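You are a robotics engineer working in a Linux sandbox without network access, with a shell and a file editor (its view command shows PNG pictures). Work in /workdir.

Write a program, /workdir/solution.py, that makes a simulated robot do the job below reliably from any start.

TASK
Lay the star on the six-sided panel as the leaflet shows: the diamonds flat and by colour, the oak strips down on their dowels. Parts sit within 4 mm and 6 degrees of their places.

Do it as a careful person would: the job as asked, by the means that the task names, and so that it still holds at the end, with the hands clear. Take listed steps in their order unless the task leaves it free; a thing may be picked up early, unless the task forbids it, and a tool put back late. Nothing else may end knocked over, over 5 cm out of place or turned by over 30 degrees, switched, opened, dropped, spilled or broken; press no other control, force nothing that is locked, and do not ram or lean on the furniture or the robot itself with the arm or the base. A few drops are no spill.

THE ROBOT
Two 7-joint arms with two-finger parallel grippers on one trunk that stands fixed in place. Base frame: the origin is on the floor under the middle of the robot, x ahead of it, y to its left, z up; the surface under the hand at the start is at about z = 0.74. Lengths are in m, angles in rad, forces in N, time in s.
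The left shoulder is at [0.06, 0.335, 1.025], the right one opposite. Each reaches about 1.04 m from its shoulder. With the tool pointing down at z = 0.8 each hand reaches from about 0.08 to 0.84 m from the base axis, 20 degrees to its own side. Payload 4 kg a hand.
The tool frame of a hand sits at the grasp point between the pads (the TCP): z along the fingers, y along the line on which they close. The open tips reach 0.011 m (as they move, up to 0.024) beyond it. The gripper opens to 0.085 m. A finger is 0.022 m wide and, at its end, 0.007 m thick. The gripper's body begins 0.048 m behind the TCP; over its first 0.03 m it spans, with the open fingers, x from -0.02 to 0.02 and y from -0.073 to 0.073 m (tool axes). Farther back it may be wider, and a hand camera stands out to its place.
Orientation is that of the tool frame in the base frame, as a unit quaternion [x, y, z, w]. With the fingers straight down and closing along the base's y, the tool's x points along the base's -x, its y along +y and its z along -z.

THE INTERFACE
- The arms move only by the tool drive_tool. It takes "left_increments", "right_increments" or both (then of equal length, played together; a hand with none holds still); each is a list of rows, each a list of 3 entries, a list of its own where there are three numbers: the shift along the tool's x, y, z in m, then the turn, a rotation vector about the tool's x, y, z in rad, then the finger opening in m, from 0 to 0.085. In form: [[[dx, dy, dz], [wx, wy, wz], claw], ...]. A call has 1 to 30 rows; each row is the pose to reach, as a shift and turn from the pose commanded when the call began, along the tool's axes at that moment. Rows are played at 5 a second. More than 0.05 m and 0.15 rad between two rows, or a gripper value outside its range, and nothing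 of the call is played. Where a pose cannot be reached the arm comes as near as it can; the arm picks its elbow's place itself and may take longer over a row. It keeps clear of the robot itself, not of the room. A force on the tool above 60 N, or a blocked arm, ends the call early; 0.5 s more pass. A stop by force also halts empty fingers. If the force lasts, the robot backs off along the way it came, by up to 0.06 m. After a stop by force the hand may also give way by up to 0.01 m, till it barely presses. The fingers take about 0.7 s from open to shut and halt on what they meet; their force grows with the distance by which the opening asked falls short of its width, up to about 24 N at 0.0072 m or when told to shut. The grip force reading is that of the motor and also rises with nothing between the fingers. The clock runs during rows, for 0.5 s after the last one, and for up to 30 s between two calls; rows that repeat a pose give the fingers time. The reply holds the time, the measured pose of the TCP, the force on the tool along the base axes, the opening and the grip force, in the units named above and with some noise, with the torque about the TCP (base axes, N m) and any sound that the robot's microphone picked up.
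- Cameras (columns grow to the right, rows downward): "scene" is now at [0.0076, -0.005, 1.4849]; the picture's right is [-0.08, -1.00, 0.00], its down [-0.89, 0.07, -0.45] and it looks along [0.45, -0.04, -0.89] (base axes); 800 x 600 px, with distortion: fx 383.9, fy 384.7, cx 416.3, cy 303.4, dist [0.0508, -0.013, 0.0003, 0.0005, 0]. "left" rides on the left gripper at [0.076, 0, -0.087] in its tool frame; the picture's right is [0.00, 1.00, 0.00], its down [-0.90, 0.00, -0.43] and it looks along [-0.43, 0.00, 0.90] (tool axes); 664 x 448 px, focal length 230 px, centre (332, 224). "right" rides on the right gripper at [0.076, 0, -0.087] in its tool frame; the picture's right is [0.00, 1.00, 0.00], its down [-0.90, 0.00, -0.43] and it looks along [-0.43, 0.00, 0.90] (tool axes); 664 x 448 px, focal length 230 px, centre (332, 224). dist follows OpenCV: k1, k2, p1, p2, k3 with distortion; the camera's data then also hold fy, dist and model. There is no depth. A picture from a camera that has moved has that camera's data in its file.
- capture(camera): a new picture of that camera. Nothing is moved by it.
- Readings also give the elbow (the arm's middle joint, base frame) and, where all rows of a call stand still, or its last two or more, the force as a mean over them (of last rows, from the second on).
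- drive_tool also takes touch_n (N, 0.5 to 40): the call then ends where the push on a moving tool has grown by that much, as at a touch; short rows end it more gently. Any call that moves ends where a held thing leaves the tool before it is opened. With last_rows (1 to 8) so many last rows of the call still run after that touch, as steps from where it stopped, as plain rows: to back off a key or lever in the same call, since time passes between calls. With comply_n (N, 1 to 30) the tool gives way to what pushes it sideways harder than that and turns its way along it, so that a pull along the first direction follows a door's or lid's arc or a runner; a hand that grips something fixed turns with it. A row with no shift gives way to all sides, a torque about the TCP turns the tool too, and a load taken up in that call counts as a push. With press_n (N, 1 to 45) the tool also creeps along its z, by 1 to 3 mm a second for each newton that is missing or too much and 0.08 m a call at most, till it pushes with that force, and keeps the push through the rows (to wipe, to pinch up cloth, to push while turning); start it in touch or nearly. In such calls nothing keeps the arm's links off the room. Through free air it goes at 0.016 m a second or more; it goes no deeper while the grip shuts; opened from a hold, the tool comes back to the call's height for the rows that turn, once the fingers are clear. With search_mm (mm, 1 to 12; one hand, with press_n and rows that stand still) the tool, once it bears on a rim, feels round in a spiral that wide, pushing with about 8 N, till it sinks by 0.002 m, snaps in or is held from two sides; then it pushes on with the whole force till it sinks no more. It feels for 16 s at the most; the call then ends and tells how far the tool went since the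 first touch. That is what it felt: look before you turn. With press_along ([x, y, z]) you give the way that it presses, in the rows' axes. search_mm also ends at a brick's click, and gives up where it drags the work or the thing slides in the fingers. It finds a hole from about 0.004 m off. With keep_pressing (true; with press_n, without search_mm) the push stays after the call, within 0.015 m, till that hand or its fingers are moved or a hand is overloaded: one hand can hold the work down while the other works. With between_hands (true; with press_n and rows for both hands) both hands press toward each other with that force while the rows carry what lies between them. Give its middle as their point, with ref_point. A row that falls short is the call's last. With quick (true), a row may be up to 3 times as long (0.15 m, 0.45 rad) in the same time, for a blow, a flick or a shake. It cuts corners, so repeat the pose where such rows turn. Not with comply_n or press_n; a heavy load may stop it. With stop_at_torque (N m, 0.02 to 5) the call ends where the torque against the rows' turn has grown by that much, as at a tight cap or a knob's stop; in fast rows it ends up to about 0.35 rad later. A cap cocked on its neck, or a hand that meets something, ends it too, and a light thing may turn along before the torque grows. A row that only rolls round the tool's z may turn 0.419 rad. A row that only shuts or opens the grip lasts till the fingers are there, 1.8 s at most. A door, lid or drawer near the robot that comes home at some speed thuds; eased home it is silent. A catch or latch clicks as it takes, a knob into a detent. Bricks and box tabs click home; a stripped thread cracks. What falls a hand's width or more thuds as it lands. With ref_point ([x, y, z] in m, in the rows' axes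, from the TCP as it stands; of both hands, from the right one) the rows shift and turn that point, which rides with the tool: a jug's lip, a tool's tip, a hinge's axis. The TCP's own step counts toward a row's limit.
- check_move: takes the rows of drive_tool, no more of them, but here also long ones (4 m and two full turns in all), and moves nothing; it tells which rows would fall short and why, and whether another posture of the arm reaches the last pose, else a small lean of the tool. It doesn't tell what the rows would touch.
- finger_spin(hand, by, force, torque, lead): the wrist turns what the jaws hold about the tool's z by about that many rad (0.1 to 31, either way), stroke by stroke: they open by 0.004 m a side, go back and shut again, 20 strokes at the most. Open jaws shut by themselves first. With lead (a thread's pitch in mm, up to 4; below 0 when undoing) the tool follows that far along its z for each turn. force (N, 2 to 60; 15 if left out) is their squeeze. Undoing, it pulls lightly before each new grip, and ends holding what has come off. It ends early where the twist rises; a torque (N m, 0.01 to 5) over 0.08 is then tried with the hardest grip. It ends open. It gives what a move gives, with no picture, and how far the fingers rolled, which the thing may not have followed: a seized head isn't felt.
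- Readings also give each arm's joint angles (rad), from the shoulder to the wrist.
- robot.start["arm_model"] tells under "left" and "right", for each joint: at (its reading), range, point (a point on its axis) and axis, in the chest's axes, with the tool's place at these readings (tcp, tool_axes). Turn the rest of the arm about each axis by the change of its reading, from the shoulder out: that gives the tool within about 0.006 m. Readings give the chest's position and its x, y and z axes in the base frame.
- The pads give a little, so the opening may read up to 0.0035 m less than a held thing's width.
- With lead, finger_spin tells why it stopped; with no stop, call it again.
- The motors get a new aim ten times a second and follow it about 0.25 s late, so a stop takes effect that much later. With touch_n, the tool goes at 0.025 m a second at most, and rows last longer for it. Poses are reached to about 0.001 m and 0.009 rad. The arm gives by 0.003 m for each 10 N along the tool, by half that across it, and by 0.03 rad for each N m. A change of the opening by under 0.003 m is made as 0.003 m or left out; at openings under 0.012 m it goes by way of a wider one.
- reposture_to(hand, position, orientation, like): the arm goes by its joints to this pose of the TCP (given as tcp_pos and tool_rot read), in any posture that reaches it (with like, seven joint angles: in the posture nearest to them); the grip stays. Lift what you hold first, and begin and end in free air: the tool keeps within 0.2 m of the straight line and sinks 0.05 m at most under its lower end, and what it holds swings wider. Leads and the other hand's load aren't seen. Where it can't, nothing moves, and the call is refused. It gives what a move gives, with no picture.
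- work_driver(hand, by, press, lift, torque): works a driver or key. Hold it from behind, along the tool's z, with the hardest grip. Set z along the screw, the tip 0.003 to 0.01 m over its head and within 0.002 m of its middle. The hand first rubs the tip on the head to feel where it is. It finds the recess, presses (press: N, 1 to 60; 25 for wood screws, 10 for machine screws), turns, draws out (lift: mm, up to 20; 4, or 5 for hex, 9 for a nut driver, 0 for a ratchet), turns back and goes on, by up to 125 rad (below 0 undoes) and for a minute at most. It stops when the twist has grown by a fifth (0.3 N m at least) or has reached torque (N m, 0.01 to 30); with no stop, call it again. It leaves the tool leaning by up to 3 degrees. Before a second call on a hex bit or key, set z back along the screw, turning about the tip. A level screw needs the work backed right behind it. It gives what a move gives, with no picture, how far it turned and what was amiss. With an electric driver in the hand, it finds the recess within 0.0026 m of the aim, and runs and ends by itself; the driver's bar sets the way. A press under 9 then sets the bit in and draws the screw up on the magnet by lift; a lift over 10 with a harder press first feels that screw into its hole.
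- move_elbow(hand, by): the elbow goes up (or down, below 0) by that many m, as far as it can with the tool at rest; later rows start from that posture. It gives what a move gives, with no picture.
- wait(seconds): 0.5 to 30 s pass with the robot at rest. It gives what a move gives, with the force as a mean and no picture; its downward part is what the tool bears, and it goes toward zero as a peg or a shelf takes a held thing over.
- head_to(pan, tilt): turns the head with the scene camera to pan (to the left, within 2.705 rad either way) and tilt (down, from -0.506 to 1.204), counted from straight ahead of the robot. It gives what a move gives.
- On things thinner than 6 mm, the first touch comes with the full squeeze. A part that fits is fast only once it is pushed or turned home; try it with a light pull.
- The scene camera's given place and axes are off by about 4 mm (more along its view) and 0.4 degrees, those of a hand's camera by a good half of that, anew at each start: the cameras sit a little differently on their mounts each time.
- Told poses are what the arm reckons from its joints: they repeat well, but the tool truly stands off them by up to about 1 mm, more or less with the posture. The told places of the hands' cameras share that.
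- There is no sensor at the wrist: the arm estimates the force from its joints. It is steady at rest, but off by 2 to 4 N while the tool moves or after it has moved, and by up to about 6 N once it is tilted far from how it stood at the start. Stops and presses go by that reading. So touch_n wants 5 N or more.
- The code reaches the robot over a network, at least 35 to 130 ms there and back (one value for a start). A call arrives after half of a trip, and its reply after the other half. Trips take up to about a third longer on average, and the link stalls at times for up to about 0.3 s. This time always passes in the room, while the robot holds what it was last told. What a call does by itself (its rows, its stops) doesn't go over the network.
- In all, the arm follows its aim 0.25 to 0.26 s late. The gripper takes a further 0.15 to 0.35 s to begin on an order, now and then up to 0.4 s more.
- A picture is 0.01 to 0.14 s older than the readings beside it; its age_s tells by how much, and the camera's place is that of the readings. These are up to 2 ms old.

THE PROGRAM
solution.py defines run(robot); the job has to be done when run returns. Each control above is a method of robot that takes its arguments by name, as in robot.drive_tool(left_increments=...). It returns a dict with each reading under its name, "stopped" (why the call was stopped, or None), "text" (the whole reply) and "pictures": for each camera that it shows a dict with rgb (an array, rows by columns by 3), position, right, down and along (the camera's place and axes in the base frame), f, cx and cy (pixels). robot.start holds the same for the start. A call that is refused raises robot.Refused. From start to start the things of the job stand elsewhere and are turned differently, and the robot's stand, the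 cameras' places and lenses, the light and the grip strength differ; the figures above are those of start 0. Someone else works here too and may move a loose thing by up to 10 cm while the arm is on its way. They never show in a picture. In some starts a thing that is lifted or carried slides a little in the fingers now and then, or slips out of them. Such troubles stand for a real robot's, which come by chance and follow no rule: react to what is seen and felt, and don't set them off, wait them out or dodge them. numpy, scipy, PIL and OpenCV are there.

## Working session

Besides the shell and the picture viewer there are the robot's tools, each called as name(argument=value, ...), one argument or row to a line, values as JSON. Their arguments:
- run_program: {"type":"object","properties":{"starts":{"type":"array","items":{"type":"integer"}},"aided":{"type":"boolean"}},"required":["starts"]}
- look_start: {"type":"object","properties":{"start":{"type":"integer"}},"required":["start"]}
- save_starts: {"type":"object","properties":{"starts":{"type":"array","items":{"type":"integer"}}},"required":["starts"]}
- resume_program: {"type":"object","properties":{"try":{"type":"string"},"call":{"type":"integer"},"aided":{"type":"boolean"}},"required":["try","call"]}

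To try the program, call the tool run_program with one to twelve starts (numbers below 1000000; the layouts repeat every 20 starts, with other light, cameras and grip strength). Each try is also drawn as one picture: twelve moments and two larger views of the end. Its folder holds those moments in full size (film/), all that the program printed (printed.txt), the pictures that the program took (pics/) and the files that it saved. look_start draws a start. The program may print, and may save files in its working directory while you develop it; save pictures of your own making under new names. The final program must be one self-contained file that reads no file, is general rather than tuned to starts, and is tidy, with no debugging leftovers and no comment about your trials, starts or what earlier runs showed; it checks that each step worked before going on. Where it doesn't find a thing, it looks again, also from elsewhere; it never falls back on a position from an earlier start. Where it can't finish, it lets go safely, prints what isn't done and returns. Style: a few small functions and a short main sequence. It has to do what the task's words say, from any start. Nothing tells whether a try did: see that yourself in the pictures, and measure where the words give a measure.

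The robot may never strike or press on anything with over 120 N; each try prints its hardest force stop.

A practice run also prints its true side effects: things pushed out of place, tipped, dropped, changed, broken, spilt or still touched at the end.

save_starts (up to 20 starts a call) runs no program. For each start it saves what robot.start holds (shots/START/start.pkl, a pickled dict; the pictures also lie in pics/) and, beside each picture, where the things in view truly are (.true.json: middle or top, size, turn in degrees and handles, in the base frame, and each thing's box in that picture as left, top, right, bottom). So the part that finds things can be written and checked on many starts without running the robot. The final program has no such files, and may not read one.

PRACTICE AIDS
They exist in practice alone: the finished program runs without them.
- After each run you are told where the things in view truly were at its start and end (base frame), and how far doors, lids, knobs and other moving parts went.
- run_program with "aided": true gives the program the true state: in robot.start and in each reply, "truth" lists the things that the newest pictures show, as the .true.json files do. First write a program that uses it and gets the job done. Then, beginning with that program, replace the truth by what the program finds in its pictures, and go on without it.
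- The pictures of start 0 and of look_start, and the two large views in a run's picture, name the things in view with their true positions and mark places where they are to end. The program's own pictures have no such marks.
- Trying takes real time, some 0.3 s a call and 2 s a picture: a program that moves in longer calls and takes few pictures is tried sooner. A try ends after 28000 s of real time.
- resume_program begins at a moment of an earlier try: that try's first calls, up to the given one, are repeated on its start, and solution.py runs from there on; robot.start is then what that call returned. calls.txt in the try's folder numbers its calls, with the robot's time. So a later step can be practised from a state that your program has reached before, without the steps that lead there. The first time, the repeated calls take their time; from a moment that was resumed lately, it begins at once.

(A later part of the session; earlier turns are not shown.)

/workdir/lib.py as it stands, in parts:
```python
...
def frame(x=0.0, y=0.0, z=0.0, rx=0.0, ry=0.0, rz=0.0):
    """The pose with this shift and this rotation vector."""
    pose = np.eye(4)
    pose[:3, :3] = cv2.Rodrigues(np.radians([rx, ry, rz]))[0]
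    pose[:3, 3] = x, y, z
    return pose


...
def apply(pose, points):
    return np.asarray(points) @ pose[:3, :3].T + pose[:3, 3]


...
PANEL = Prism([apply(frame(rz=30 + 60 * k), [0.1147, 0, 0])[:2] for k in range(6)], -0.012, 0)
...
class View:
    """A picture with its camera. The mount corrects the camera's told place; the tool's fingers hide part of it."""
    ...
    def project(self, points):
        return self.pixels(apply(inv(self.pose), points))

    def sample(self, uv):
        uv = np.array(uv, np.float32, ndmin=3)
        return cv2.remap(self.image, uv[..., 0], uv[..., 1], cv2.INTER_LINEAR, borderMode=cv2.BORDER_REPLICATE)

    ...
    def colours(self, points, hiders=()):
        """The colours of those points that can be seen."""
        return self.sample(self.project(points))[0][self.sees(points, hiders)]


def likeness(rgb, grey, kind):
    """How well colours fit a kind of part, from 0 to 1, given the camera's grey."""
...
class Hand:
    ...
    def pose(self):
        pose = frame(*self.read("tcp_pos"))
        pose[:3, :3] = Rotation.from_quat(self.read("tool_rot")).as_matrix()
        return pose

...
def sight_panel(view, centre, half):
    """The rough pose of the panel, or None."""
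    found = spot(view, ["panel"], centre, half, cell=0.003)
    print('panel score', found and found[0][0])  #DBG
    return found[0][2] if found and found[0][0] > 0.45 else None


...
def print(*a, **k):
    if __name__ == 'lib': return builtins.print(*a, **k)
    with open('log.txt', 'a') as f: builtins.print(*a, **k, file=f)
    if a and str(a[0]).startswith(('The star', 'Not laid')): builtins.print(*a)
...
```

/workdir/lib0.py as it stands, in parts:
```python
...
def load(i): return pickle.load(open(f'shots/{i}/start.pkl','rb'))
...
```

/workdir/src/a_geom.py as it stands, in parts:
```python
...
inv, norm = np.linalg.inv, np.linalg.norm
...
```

View /workdir/pics/ends.png

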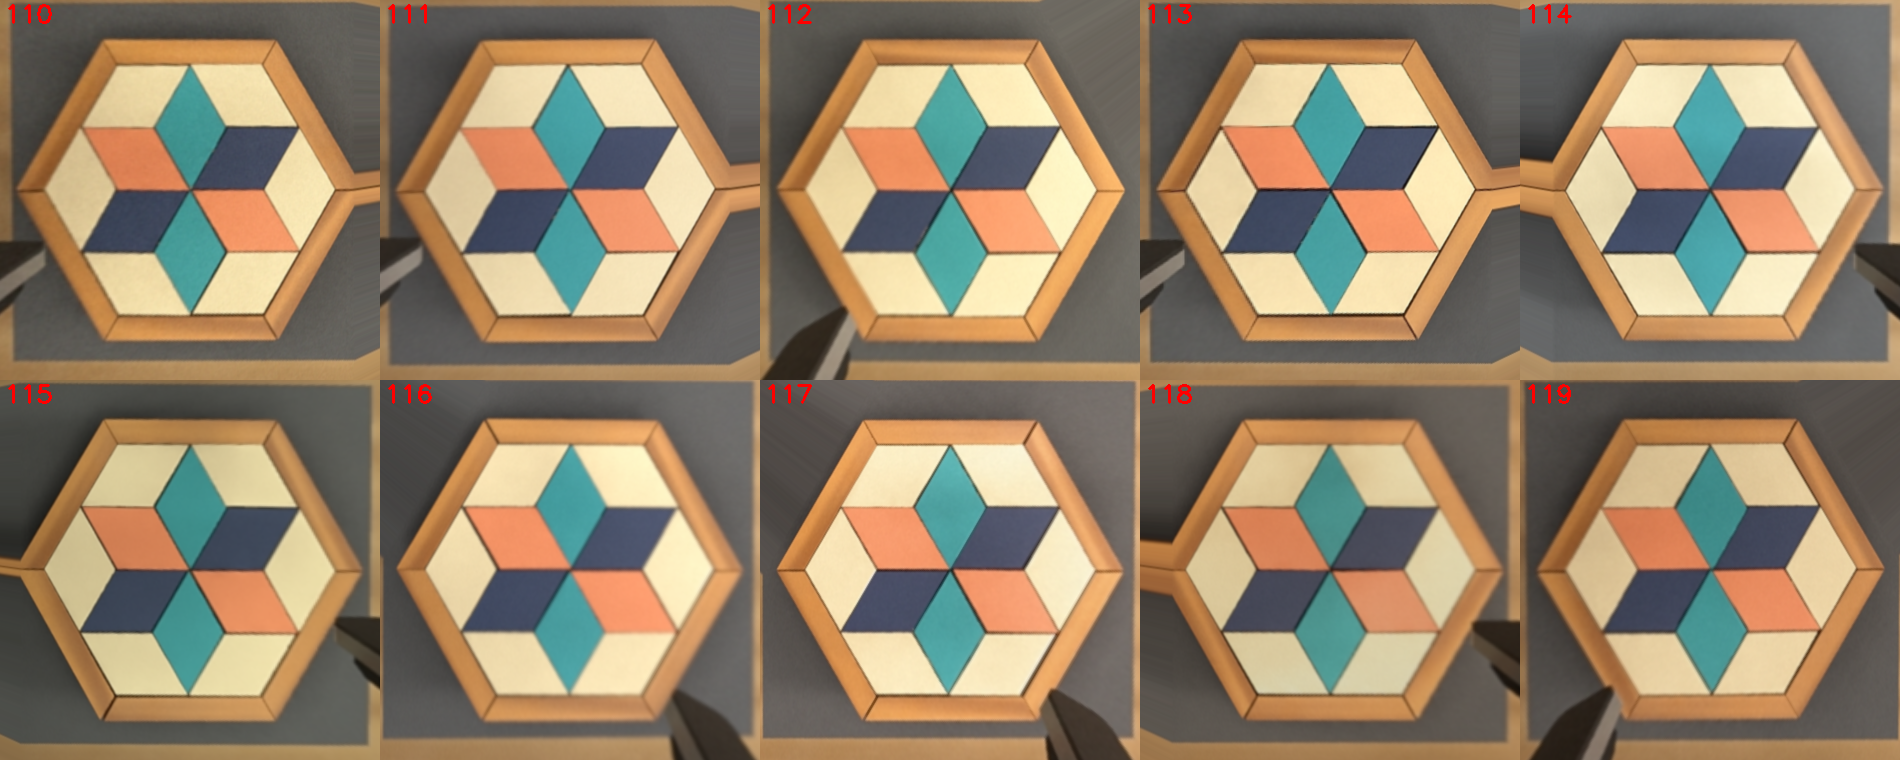

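View /workdir/runs/032_start117/film.png

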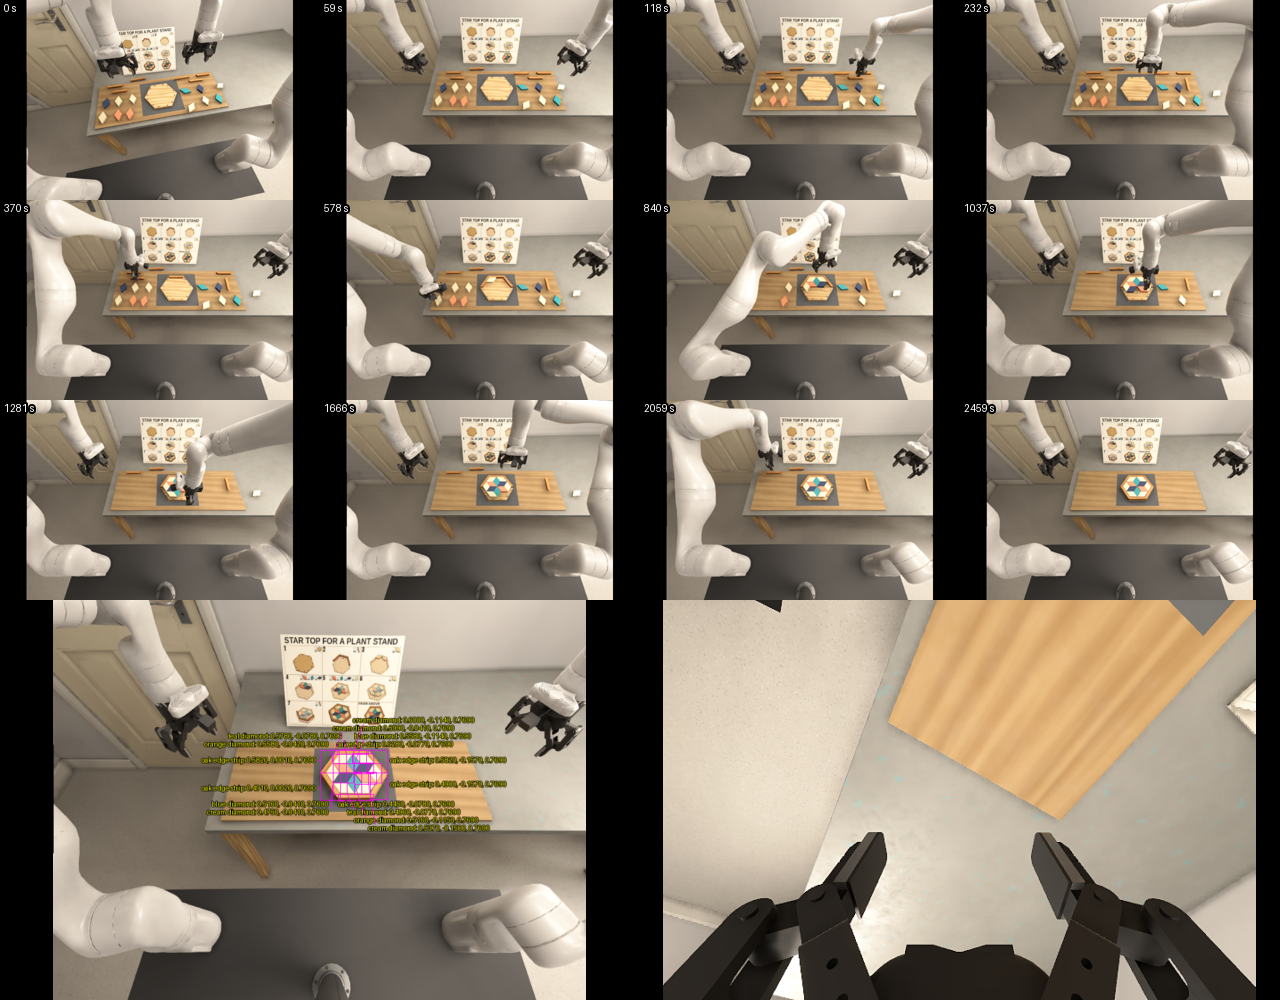

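```bash
cd /workdir && python3 - <<'EOF'
import json,glob,numpy as np
calls=[l.split() for l in open('runs/032_start117/calls.txt')]
caps=[(int(c[0]),float(c[1])) for c in calls if len(c)>3 and c[3]=='capture']
fs=[f for f in sorted(glob.glob('runs/032_start117/pics/*.json'),key=lambda f:int(f.split('/')[-1].split('_')[0]))][3:]
print(len(caps),len(fs))
for (n,t),f in zip(caps,fs):
    if t<1100 and t>200: continue
    p=json.load(open(f)); o=np.array(p['position']); a=np.array(p['along']); c=o+a*(0.76-o[2])/a[2]
    print(f.split('/')[-1][:-5],int(t),np.round(o,2).tolist(),end=' | ')
EOF
```

```text
294 294
010_scene 16 [0.01, 0.0, 1.49] | 014_left 22 [0.56, -0.07, 0.96] | 020_left 33 [0.54, -0.12, 0.96] | 023_left 37 [0.5, -0.08, 0.96] | 025_left 40 [0.59, 0.16, 1.05] | 028_left 49 [0.46, 0.16, 1.05] | 032_scene 60 [0.01, 0.0, 1.49] | 036_right 66 [0.57, -0.1, 0.96] | 042_right 78 [0.54, -0.04, 0.96] | 045_right 82 [0.5, -0.09, 0.96] | 047_right 85 [0.59, -0.32, 1.05] | 050_right 92 [0.46, -0.32, 1.05] | 054_right 100 [0.49, -0.13, 0.98] | 056_right 102 [0.5, -0.02, 0.98] | 059_right 111 [0.54, -0.32, 0.95] | 061_right 115 [0.62, -0.29, 0.91] | 068_right 125 [0.6, -0.0, 0.91] | 070_right 127 [0.65, -0.0, 0.92] | 095_right 165 [0.59, -0.04, 0.98] | 097_right 167 [0.48, -0.04, 0.98] | 100_right 176 [0.49, -0.03, 0.97] | 102_right 181 [0.58, 0.01, 0.94] | 585_left 1105 [0.46, 0.16, 1.05] | 588_right 1116 [0.59, -0.32, 1.05] | 590_right 1122 [0.46, -0.32, 1.05] | 592_right 1129 [0.38, -0.14, 0.98] | 595_right 1134 [0.47, -0.11, 0.98] | 597_right 1136 [0.53, -0.01, 0.98] | 599_right 1147 [0.42, -0.27, 0.95] | 601_right 1151 [0.5, -0.32, 0.91] | 607_right 1162 [0.45, 0.03, 0.91] | 609_right 1164 [0.5, 0.04, 0.91] | 622_right 1186 [0.48, -0.04, 0.98] | 624_right 1188 [0.59,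 -0.04, 0.98] | 627_left 1200 [0.59, 0.16, 1.05] | 629_left 1206 [0.46, 0.17, 1.05] | 633_right 1217 [0.59, -0.32, 1.05] | 635_right 1223 [0.46, -0.32, 1.05] | 637_right 1230 [0.38, -0.04, 0.98] | 640_right 1236 [0.48, -0.04, 0.98] | 642_right 1238 [0.59, -0.04, 0.98] | 645_left 1250 [0.59, 0.16, 1.05] | 647_left 1257 [0.46, 0.16, 1.05] | 650_right 1267 [0.59, -0.32, 1.05] | 652_right 1273 [0.46, -0.32, 1.05] | 655_right 1281 [0.37, -0.04, 0.98] | 658_right 1286 [0.48, -0.04, 0.98] | 660_right 1288 [0.59, -0.04, 0.98] | 663_left 1301 [0.59, 0.17, 1.05] | 665_left 1307 [0.46, 0.16, 1.05] | 668_right 1318 [0.59, -0.32, 1.05] | 670_right 1324 [0.46, -0.32, 1.05] | 672_right 1332 [0.37, -0.04, 0.97] | 675_right 1337 [0.48, -0.04, 0.98] | 677_right 1339 [0.59, -0.04, 0.98] | 681_left 1352 [0.59, 0.16, 1.05] | 683_left 1359 [0.46, 0.16, 1.05] | 686_right 1370 [0.59, -0.32, 1.05] | 688_right 1375 [0.46, -0.32, 1.05] | 691_left 1386 [0.58, -0.02, 1.04] | 693_left 1392 [0.46, -0.03, 1.05] | 696_right 1403 [0.59, -0.13, 1.05] | 698_right 1408 [0.46, -0.13, 1.05] | 700_right 1416 [0.7, -0.26, 0.95] | 704_right 1422 [0.47, -0.1, 0.98] | 706_right 1423 [0.53, -0.01, 0.98] | 709_left 1437 [0.59, 0.16, 1.05] | 711_left 1444 [0.46, 0.17, 1.05] | 714_right 1455 [0.59, -0.32, 1.05] | 716_right 1462 [0.46, -0.32, 1.05] | 719_left 1473 [0.59, -0.02, 1.04] | 721_left 1479 [0.46, -0.03, 1.05] | 724_right 1491 [0.59, -0.13, 1.05] | 727_right 1497 [0.46, -0.13, 1.05] | 730_left 1508 [0.51, 0.33, 1.05] | 732_left 1515 [0.38, 0.33, 1.05] | 735_right 1525 [0.51, -0.49, 1.05] | 737_right 1532 [0.38, -0.49, 1.05] | 740_left 1543 [0.65, 0.34, 1.05] | 742_left 1550 [0.52, 0.33, 1.05] | 745_right 1561 [0.64, -0.49, 1.05] | 747_right 1568 [0.52, -0.49, 1.05] | 749_right 1575 [0.38, -0.14, 0.98] | 752_right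 1579 [0.4, -0.03, 0.94] | 755_right 1587 [0.47, -0.1, 0.98] | 757_right 1589 [0.53, -0.01, 0.98] | 760_left 1604 [0.59, 0.16, 1.05] | 762_left 1611 [0.46, 0.17, 1.05] | 765_right 1622 [0.59, -0.32, 1.05] | 767_right 1629 [0.46, -0.32, 1.05] | 770_left 1640 [0.59, -0.02, 1.04] | 772_left 1647 [0.46, -0.02, 1.05] | 775_right 1659 [0.59, -0.13, 1.05] | 778_right 1665 [0.46, -0.13, 1.05] | 781_left 1676 [0.51, 0.33, 1.05] | 783_left 1683 [0.38, 0.33, 1.05] | 786_right 1694 [0.51, -0.49, 1.05] | 788_right 1700 [0.38, -0.49, 1.05] | 791_left 1712 [0.65, 0.33, 1.05] | 793_left 1719 [0.52, 0.33, 1.05] | 796_right 1730 [0.64, -0.49, 1.05] | 798_right 1737 [0.52, -0.49, 1.05] | 800_right 1746 [0.41, -0.57, 0.95] | 803_right 1753 [0.48, -0.04, 0.98] | 806_right 1755 [0.59, -0.03, 0.98] | 809_left 1769 [0.59, 0.16, 1.05] | 811_left 1777 [0.46, 0.17, 1.05] | 814_right 1788 [0.59, -0.32, 1.05] | 816_right 1795 [0.46, -0.32, 1.05] | 819_left 1807 [0.59, -0.02, 1.04] | 821_left 1814 [0.46, -0.02, 1.05] | 824_right 1826 [0.59, -0.13, 1.05] | 826_right 1832 [0.46, -0.13, 1.05] | 829_left 1843 [0.51, 0.33, 1.05] | 832_left 1850 [0.38, 0.33, 1.05] | 835_right 1861 [0.51, -0.49, 1.05] | 837_right 1868 [0.38, -0.49, 1.05] | 839_right 1876 [0.4, -0.57, 0.95] | 841_right 1880 [0.48, -0.53, 0.91] | 844_right 1885 [0.48, -0.04, 0.98] | 846_right 1887 [0.59, -0.03, 0.98] | 849_left 1902 [0.59, 0.17, 1.05] | 851_left 1909 [0.46, 0.16, 1.05] | 854_right 1920 [0.59, -0.32, 1.05] | 856_right 1927 [0.46, -0.32, 1.05] | 859_left 1939 [0.59, -0.02, 1.04] | 861_left 1946 [0.46, -0.03, 1.05] | 865_right 1957 [0.59, -0.13, 1.05] | 867_right 1964 [0.46, -0.13, 1.05] | 870_left 1975 [0.51, 0.33, 1.05] | 872_left 1982 [0.38, 0.33, 1.05] | 875_right 1993 [0.51, -0.49, 1.05] | 877_right 2000 [0.38, -0.49, 1.05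] | 879_right 2008 [0.4, -0.57, 0.95] | 881_right 2012 [0.48, -0.53, 0.91] | 886_right 2023 [0.5, -0.04, 0.91] | 888_right 2025 [0.45, -0.04, 0.91] | 901_right 2047 [0.48, -0.04, 0.98] | 903_right 2048 [0.59, -0.04, 0.98] | 906_left 2055 [0.59, 0.19, 0.95] | 909_left 2059 [0.67, 0.16, 0.91] | 914_left 2071 [0.55, 0.06, 0.91] | 916_left 2073 [0.57, 0.02, 0.91] | 929_left 2096 [0.54, -0.01, 0.98] | 931_left 2098 [0.6, -0.11, 0.98] | 933_left 2104 [0.63, 0.02, 0.95] | 935_left 2107 [0.72, -0.01, 0.91] | 938_left 2112 [0.59, -0.12, 0.98] | 940_left 2114 [0.48, -0.12, 0.98] | 943_right 2130 [0.6, -0.52, 0.95] | 945_right 2134 [0.64, -0.44, 0.91] | 955_right 2156 [0.58, -0.13, 0.98] | 957_right 2158 [0.58, -0.02, 0.98] | 961_right 2173 [0.54, -0.36, 0.95] | 964_right 2181 [0.67, -0.28, 0.91] | 970_right 2197 [0.41, -0.14, 0.91] | 972_right 2199 [0.44, -0.1, 0.91] | 985_right 2221 [0.47, -0.1, 0.98] | 987_right 2223 [0.53, -0.01, 0.98] | 990_left 2231 [0.64, 0.02, 0.94] | 993_left 2240 [0.71, 0.14, 0.91] | 1005_left 2272 [0.58, -0.02, 0.98] | 1007_left 2274 [0.58, -0.13, 0.98] | 1011_left 2290 [0.42, 0.07, 0.95] | 1013_left 2293 [0.4, 0.17, 0.91] | 1019_left 2310 [0.47, -0.15, 0.92] | 1021_left 2312 [0.42, -0.15, 0.91] | 1034_left 2334 [0.48, -0.12, 0.98] | 1036_left 2336 [0.59, -0.12, 0.98] | 1038_left 2349 [0.59, 0.16, 1.05] | 1040_left 2357 [0.46, 0.16, 1.05] | 1043_right 2369 [0.59, -0.32, 1.05] | 1045_right 2377 [0.46, -0.32, 1.05] | 1048_right 2390 [0.48, -0.25, 0.96] | 1050_right 2395 [0.55, -0.19, 0.93] | 1061_right 2414 [0.51, -0.02, 0.98] | 1063_right 2416 [0.61, -0.07, 0.98] | 1065_right 2428 [0.42, -0.21, 0.96] | 1067_right 2433 [0.42, -0.11, 0.93] | 1077_right 2452 [0.51, -0.02, 0.98] | 1079_right 2453 [0.6, -0.07, 0.98] | 
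```

```bash
cd /workdir && cat > sheet.py <<'EOF'
import sys,cv2,numpy as np
d=sys.argv[1]; t=[]
for n in sys.argv[2:]:
    im=cv2.imread(f'runs/{d}/pics/{n}.png'); im=cv2.resize(im,(664,448)); cv2.putText(im,n,(5,25),0,0.8,(0,0,255),2); t.append(im)
while len(t)%3: t.append(t[0]*0)
cv2.imwrite('pics/s.png',np.vstack([np.hstack(t[i:i+3]) for i in range(0,len(t),3)]))
EOF
python3 sheet.py 032_start117 590_right 592_right 735_right 737_right 800_right 839_right 841_right 879_right 881_right
```

```text
(no output)
```

View /workdir/pics/s.png

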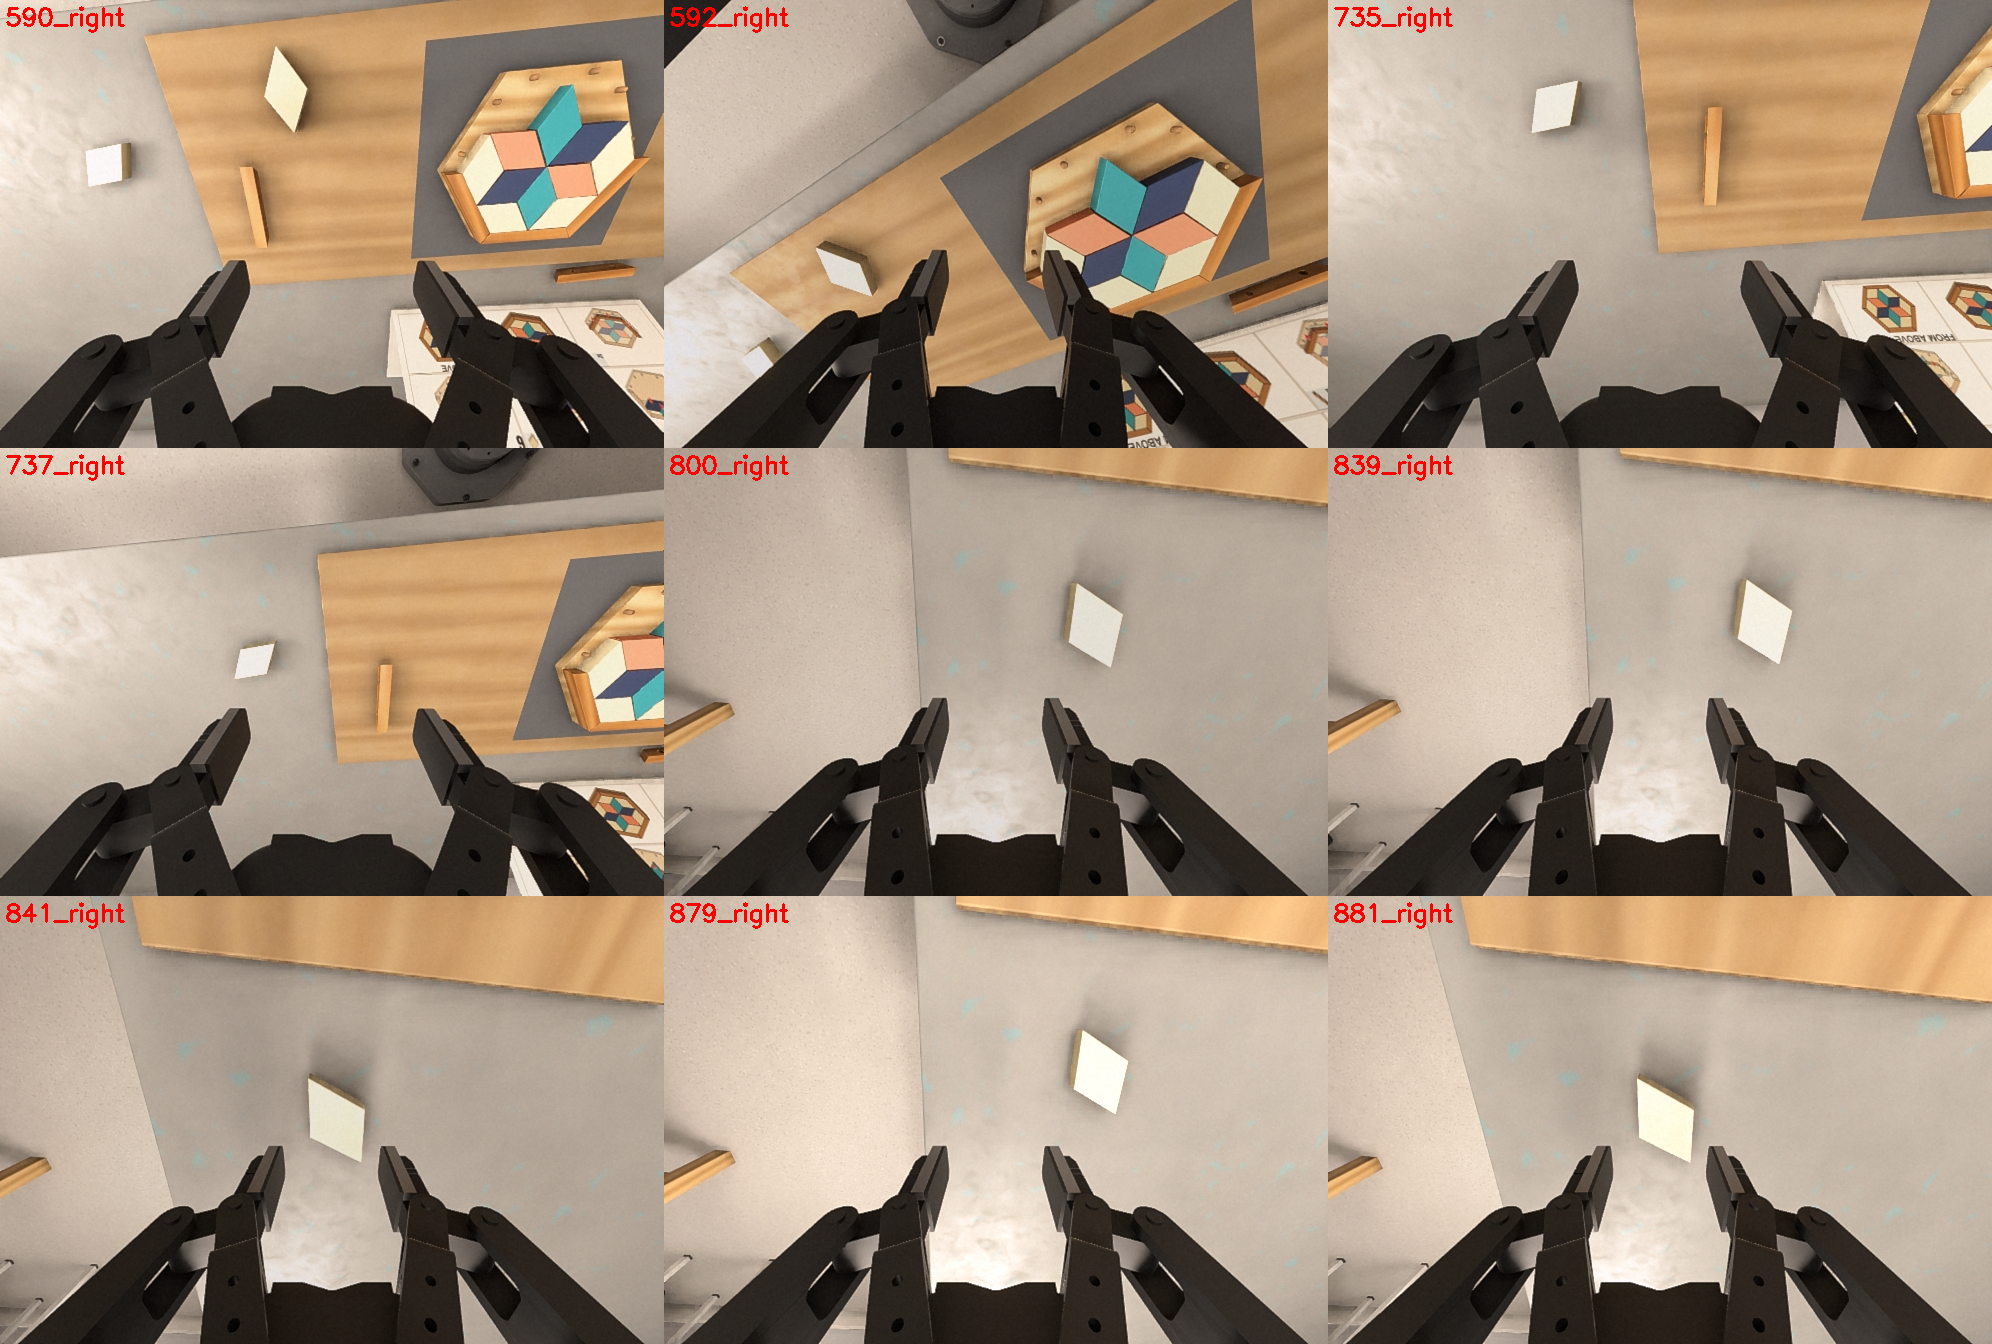

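```bash
cd /workdir && cat > colours.py <<'EOF'
import sys, json, glob, pickle, cv2, numpy as np
from PIL import Image
import lib as L
def load(f, **k):
    pic=json.load(open(f)); pic['rgb']=np.array(Image.open(f[:-4]+'png').convert('RGB')); return L.View(pic, **k)
def files(d): return sorted(glob.glob(d+'/pics/*.json'),key=lambda f:int(f.split('/')[-1].split('_')[0]))
def truth(s):
    T={}
    for f in glob.glob(f'shots/{s%20}/pics/*.true.json'):
        for t in json.load(open(f))['things']: T[(t['name'],tuple(t['centre']))]=t
    return list(T.values())
if __name__=='__main__':
    print([ (t['name'],t['centre']) for t in truth(17)])
    d='runs/032_start117'
    panel=L.frame(0.5365,-0.0777,0.761)
    for side in 'left','right':
        fs=[f for f in files(d) if side in f and '000_' not in f][:3]
        c=[load(f).colours(L.apply(panel,L.PANEL.rim*[1.17,1.17,1]),[(L.PANEL,panel,0)]) for f in fs]
        print(side,[np.median(x,0) for x in c])
    for n,uv in (('590',(108,165)),('590',(285,88)),('590',(50,200)),('592',(180,270)),('735',(228,108)),('737',(254,212)),('800',(430,175)),('839',(436,175)),('841',(336,222)),('879',(436,176)),('881',(336,222))):
        im=np.array(Image.open(f'{d}/pics/{n}_right.png').convert('RGB')).astype(float)
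        print(n,np.median(im[uv[1]-4:uv[1]+5,uv[0]-4:uv[0]+5].reshape(-1,3),0), 'mean',im.mean().round())
EOF
python3 colours.py
```

```text
[('oak edge strip', [0.668, -0.264, 0.757]), ('oak edge strip', [0.722, 0.068, 0.748]), ('oak edge strip', [0.667, -0.433, 0.757]), ('oak edge strip', [0.676, 0.239, 0.757]), ('oak edge strip', [0.622, -0.363, 0.757]), ('oak edge strip', [0.622, 0.207, 0.757]), ('teal diamond', [0.541, -0.257, 0.757]), ('orange diamond', [0.435, 0.212, 0.757]), ('blue diamond', [0.538, 0.293, 0.757]), ('teal diamond', [0.435, -0.463, 0.757]), ('orange diamond', [0.43, 0.14, 0.757]), ('blue diamond', [0.54, -0.368, 0.757]), ('cream diamond', [0.4, -0.259, 0.757]), ('cream diamond', [0.435, -0.368, 0.757]), ('cream diamond', [0.435, 0.307, 0.757]), ('cream diamond', [0.54, 0.117, 0.757])]
left [array([108.44, 104.31,  99.49], dtype=float32), array([112.11, 108.52, 102.25], dtype=float32), array([101.11,  96.94,  92.69], dtype=float32)]
right [array([95.05, 89.77, 86.05], dtype=float32), array([102.73,  96.65,  92.88], dtype=float32), array([100.44,  94.53,  90.17], dtype=float32)]
590 [251. 247. 247.] mean 141.0
590 [248. 241. 209.] mean 141.0
590 [239. 225. 211.] mean 141.0
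592 [224. 220. 211.] mean 122.0
735 [239. 235. 222.] mean 141.0
737 [240. 235. 231.] mean 141.0
800 [228. 224. 211.] mean 144.0
839 [244. 240. 226.] mean 155.0
841 [232. 228. 206.] mean 142.0
879 [254. 255. 244.] mean 168.0
881 [255. 253. 230.] mean 158.0
```

```bash
cd /workdir && cat > gather.py <<'EOF'
from colours import *
rows=[]; seen=set()
for d in sorted(glob.glob('runs/0[12345][0-9]_start*'),reverse=True):
    s=int(d.split('start')[1].split('_')[0])
    fs=[f for f in files(d) if '/000_' not in f and 'scene' not in f]
    if s in seen or len(fs)<12 or int(fs[0].split('/')[-1].split('_')[0])>20: continue
    P=[json.load(open(f)) for f in fs[:14]]
    if not all('left' in f for f in fs[:5]) or not all('right' in f for f in fs[5:10]): print('skip',d); continue
    seen.add(s)
    T=truth(s)
    # panel centre: where the calibration views aim
    c=np.mean([np.array(p['position'])+np.array(p['along'])*(0.761-p['position'][2])/p['along'][2] for p in P[:3]],0)
    pan=[t for t in T if 'panel' in t['name']]
    v=load(files(d)[3]) if 'scene' in files(d)[3] else None
    panel=L.sight_panel.__globals__['spot'](v,['panel'],[0.55,0,0.76],0.4,cell=0.003)[0][2]
    for k0 in 0,5:
        grey=np.median(np.concatenate([load(f).colours(L.apply(panel,L.PANEL.rim*[1.19,1.19,1]),[(L.PANEL,panel,0)]) for f in fs[k0:k0+3]]),0)
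        for f in fs[k0+3:k0+5]:
            v=load(f); eye=v.pose[:3,3]
            for t in T:
                kind=t['name'].split()[0]
                if kind not in L.KIT: continue
                p=np.array(t['centre'])+[0,0,0.008]
                uv=v.project(p[None])[0]
                if not(8<uv[0]<656 and 8<uv[1]<255): continue
                pts=p+np.array([[x,y,0] for x in(-.002,0,.002) for y in(-.002,0,.002)])
                rgb=np.median(v.sample(v.project(pts))[0],0)
                rows.append((s,f,kind,rgb,grey,(p-eye)/np.linalg.norm(p-eye),uv))
pickle.dump(rows,open('cols.pkl','wb')); print(len(rows),len(seen))
EOF
timeout 570 python3 gather.py
```

```text
1454 64
```

```bash
cd /workdir && cat > plotc.py <<'EOF'
import pickle, numpy as np, cv2, lib as L
rows=pickle.load(open('cols.pkl','rb'))
col=dict(oak=(20,80,140),teal=(160,160,0),orange=(60,100,255),blue=(160,40,0),cream=(0,170,170))
def chart(fx,fy,xr,yr,name):
    im=np.full((600,640,3),255,np.uint8)
    px=lambda x,y:(int((x-xr[0])/(xr[1]-xr[0])*640),int(600-(y-yr[0])/(yr[1]-yr[0])*600))
    for x in np.arange(np.ceil(xr[0]*10)/10,xr[1],0.1 if xr[1]-xr[0]<1.7 else 0.2): cv2.line(im,px(x,yr[0]),px(x,yr[1]),(225,)*3); cv2.putText(im,f'{x:.1f}',(px(x,0)[0]-10,595),0,.35,(0,0,0))
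    for y in np.arange(np.ceil(yr[0]*10)/10,yr[1],0.1 if yr[1]-yr[0]<1.7 else 0.2): cv2.line(im,px(xr[0],y),px(xr[1],y),(225,)*3); cv2.putText(im,f'{y:.1f}',(2,px(0,y)[1]),0,.35,(0,0,0))
    for r in R:
        cv2.circle(im,px(fx(r),fy(r)),2 if r['own']>0.6 else 5,col[r['kind']],-1 if r['own']>0.6 else 1)
    cv2.putText(im,name,(40,20),0,.6,(0,0,0)); return im
R=[]
for s,f,kind,rgb,grey,ray,uv in rows:
    g=grey/grey[1]; l=np.log(rgb/g+3)
    R.append(dict(s=s,f=f,kind=kind,rgb=rgb,grey=grey,ray=ray,redder=l[0]-l[1],yellower=l[1]-l[2],bright=rgb[1]/grey[1],own=float(L.likeness(rgb,g,kind))))
if __name__=='__main__':
    cv2.imwrite('pics/s.png',np.hstack([chart(lambda r:r['yellower'],lambda r:r['redder'],(-.6,.9),(-1.1,.7),'yellower / redder'),chart(lambda r:r['yellower'],lambda r:r['bright'],(-.6,.9),(0.2,3.6),'yellower / bright'),chart(lambda r:r['ray'][1],lambda r:r['own'],(-1,1),(-.1,1.1),'ray y / own')]))
    for k in L.KIT:
        a=[r for r in R if r['kind']==k]; print(k,len(a),'weak',sum(r['own']<0.6 for r in a), 'bright pct',np.percentile([r['bright'] for r in a],[0,2,50,98,100]))
        for r in sorted(a,key=lambda r:r['own'])[:9]:
            if r['own']<0.6: print('   ',r['f'][5:-5],r['rgb'].round(),r['grey'].round(),r['ray'].round(2),round(r['redder'],2),round(r['yellower'],2),round(r['bright'],2),round(r['own'],2))
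EOF
python3 plotc.py
```

```text
oak 567 weak 16 bright pct [0.97 1.11 1.52 1.99 2.17]
    032_start117/pics/050_right [243. 186. 118.] [101.  95.  90.] [ 0.49 -0.13 -0.86] 0.2 0.39 1.96 0.0
    031_start103/pics/025_left [236. 185. 138.] [100. 104. 106.] [ 0.17 -0.78 -0.6 ] 0.28 0.31 1.77 0.0
    029_start549/pics/025_left [254. 237. 180.] [118. 131. 135.] [ 0.18 -0.78 -0.6 ] 0.17 0.3 1.81 0.0
    029_start31/pics/052_right [255. 255. 185.] [144. 151. 155.] [ 0.49 -0.13 -0.86] 0.05 0.34 1.69 0.0
    032_start112/pics/050_right [153. 117.  74.] [101.  98.  91.] [ 0.4   0.76 -0.51] 0.24 0.36 1.19 0.02
    028_start528/pics/047_right [254. 197. 124.] [104. 100.  91.] [ 0.24 -0.36 -0.9 ] 0.22 0.36 1.96 0.03
    032_start117/pics/047_right [236. 172. 111.] [101.  95.  90.] [ 0.25 -0.36 -0.9 ] 0.25 0.38 1.81 0.22
    028_start528/pics/047_right [255. 195. 120.] [104. 100.  91.] [ 0.11 -0.14 -0.98] 0.23 0.38 1.94 0.29
    032_start118/pics/052_right [233. 169. 103.] [111. 104.  95.] [ 0.5  -0.12 -0.86] 0.25 0.4 1.63 0.39
cream 310 weak 5 bright pct [1.64 1.82 2.4  2.89 2.98]
    032_start117/pics/050_right [245. 238. 208.] [101.  95.  90.] [-0.09 -0.17 -0.98] -0.03 0.09 2.51 0.2
    028_start514/pics/049_right [244. 238. 220.] [ 98. 100. 102.] [-0.19 -0.16 -0.97] 0.05 0.09 2.38 0.27
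    032_start117/pics/050_right [246. 240. 210.] [101.  95.  90.] [-0.2   0.2  -0.96] -0.04 0.08 2.53 0.34
    032_start118/pics/052_right [248. 240. 203.] [111. 104.  95.] [-0.09 -0.16 -0.98] -0.03 0.08 2.31 0.34
    028_start514/pics/049_right [241. 235. 214.] [ 98. 100. 102.] [-0.08  0.17 -0.98] 0.05 0.11 2.34 0.52
teal 199 weak 0 bright pct [1.68 1.69 1.99 2.38 2.7 ]
orange 122 weak 1 bright pct [1.2  1.27 1.56 1.87 1.93]
    032_start118/pics/030_left [255. 185. 138.] [117. 111. 104.] [-0.22 -0.29 -0.93] 0.26 0.22 1.67 0.48
blue 256 weak 0 bright pct [0.42 0.47 0.81 1.1  1.19]
```

View /workdir/pics/s.png

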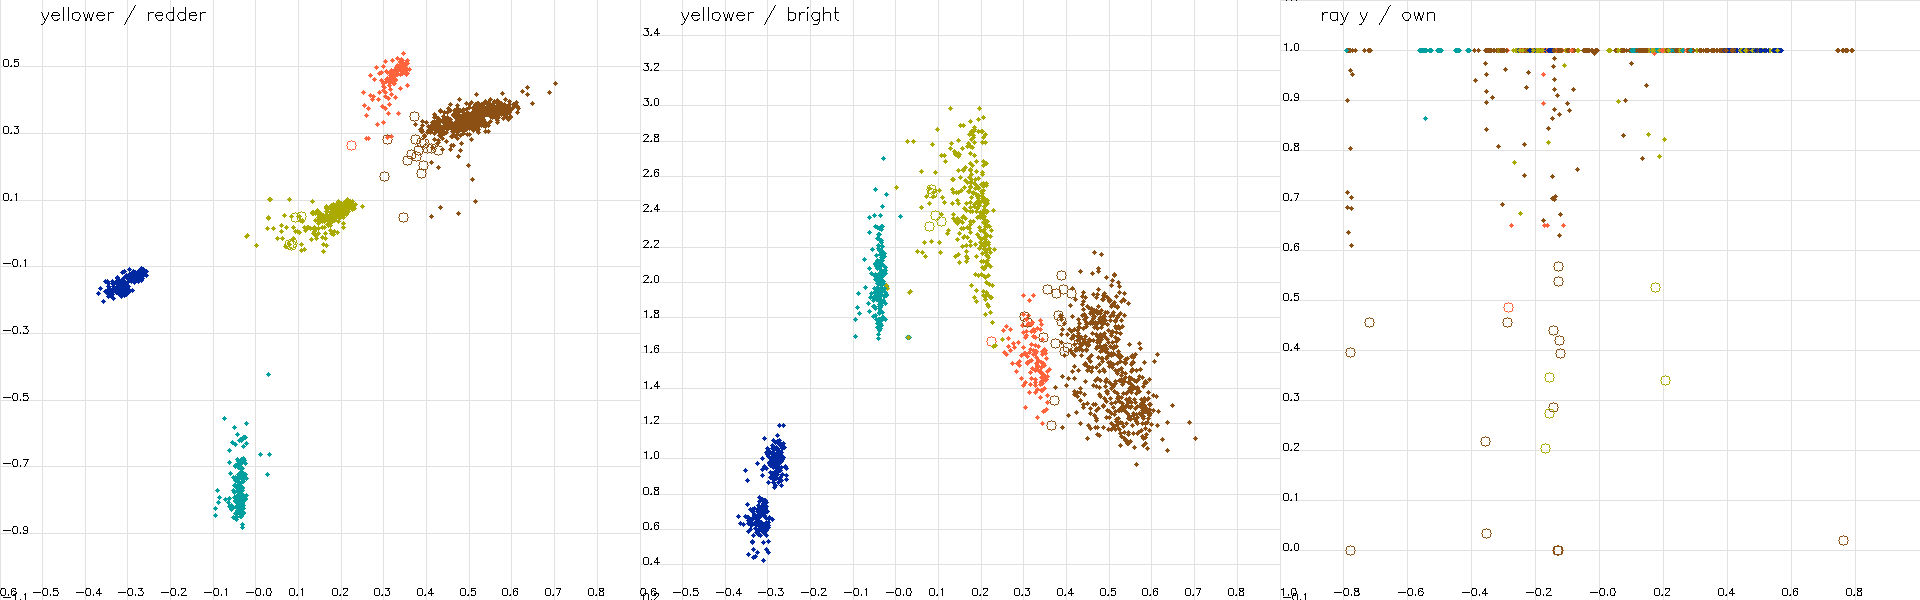

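```bash
cd /workdir && cat > lone.py <<'EOF'
# inspect views (camera ~0.19 over the part) that were not followed by a close view
import sys,json,glob,numpy as np
from colours import files
for d in sys.argv[1:]:
    fs=[f for f in files('runs/'+d) if '/000_' not in f and 'scene' not in f][10:]
    P=[json.load(open(f)) for f in fs]; z=[p['position'][2] for p in P]
    out=[]
    for i in range(1,len(fs)-1):
        if 0.935<z[i]<0.975 and z[i+1]>0.972 and z[i-1]>0.972: out.append(fs[i].split('/')[-1][:-5]+str(np.round(P[i]['position'],2).tolist()))
    print(d,*out)
EOF
python3 lone.py 032_start118 032_start111 032_start116 031_start100 031_start101 032_start117
```

```text
032_start118 182_left[0.37, 0.15, 0.94] 304_left[0.38, -0.07, 0.94] 312_left[0.38, -0.1, 0.94] 320_right[0.54, -0.11, 0.96] 345_right[0.47, -0.46, 0.94]
032_start111 311_left[0.38, -0.08, 0.95] 502_right[0.37, -0.02, 0.95] 509_right[0.44, -0.27, 0.95]
032_start116 392_left[0.38, -0.09, 0.95]
031_start100 357_left[0.37, -0.08, 0.95] 659_right[0.49, -0.32, 0.95]
031_start101 477_left[0.59, 0.27, 0.95]
032_start117 222_right[0.39, -0.07, 0.97] 285_right[0.42, -0.27, 0.95] 455_right[0.5, -0.07, 0.94] 547_right[0.4, -0.23, 0.96] 672_right[0.37, -0.04, 0.97] 700_right[0.7, -0.26, 0.95] 752_right[0.4, -0.03, 0.94] 800_right[0.41, -0.57, 0.95]
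```

```bash
cd /workdir && python3 - <<'EOF'
import cv2,numpy as np
t=[]
for d,n in [('032_start118','182_left'),('032_start118','304_left'),('032_start118','312_left'),('032_start118','320_right'),('032_start118','345_right'),('032_start111','311_left'),('032_start111','502_right'),('032_start111','509_right'),('032_start117','222_right'),('032_start117','285_right'),('032_start117','547_right'),('031_start100','659_right')]:
    im=cv2.imread(f'runs/{d}/pics/{n}.png')[:330]; cv2.putText(im,d[-3:]+' '+n,(5,25),0,0.8,(0,0,255),2); t.append(im)
cv2.imwrite('pics/s.png',np.vstack([np.hstack(t[i:i+3]) for i in range(0,len(t),3)]))
EOF
```

```text
(no output)
```

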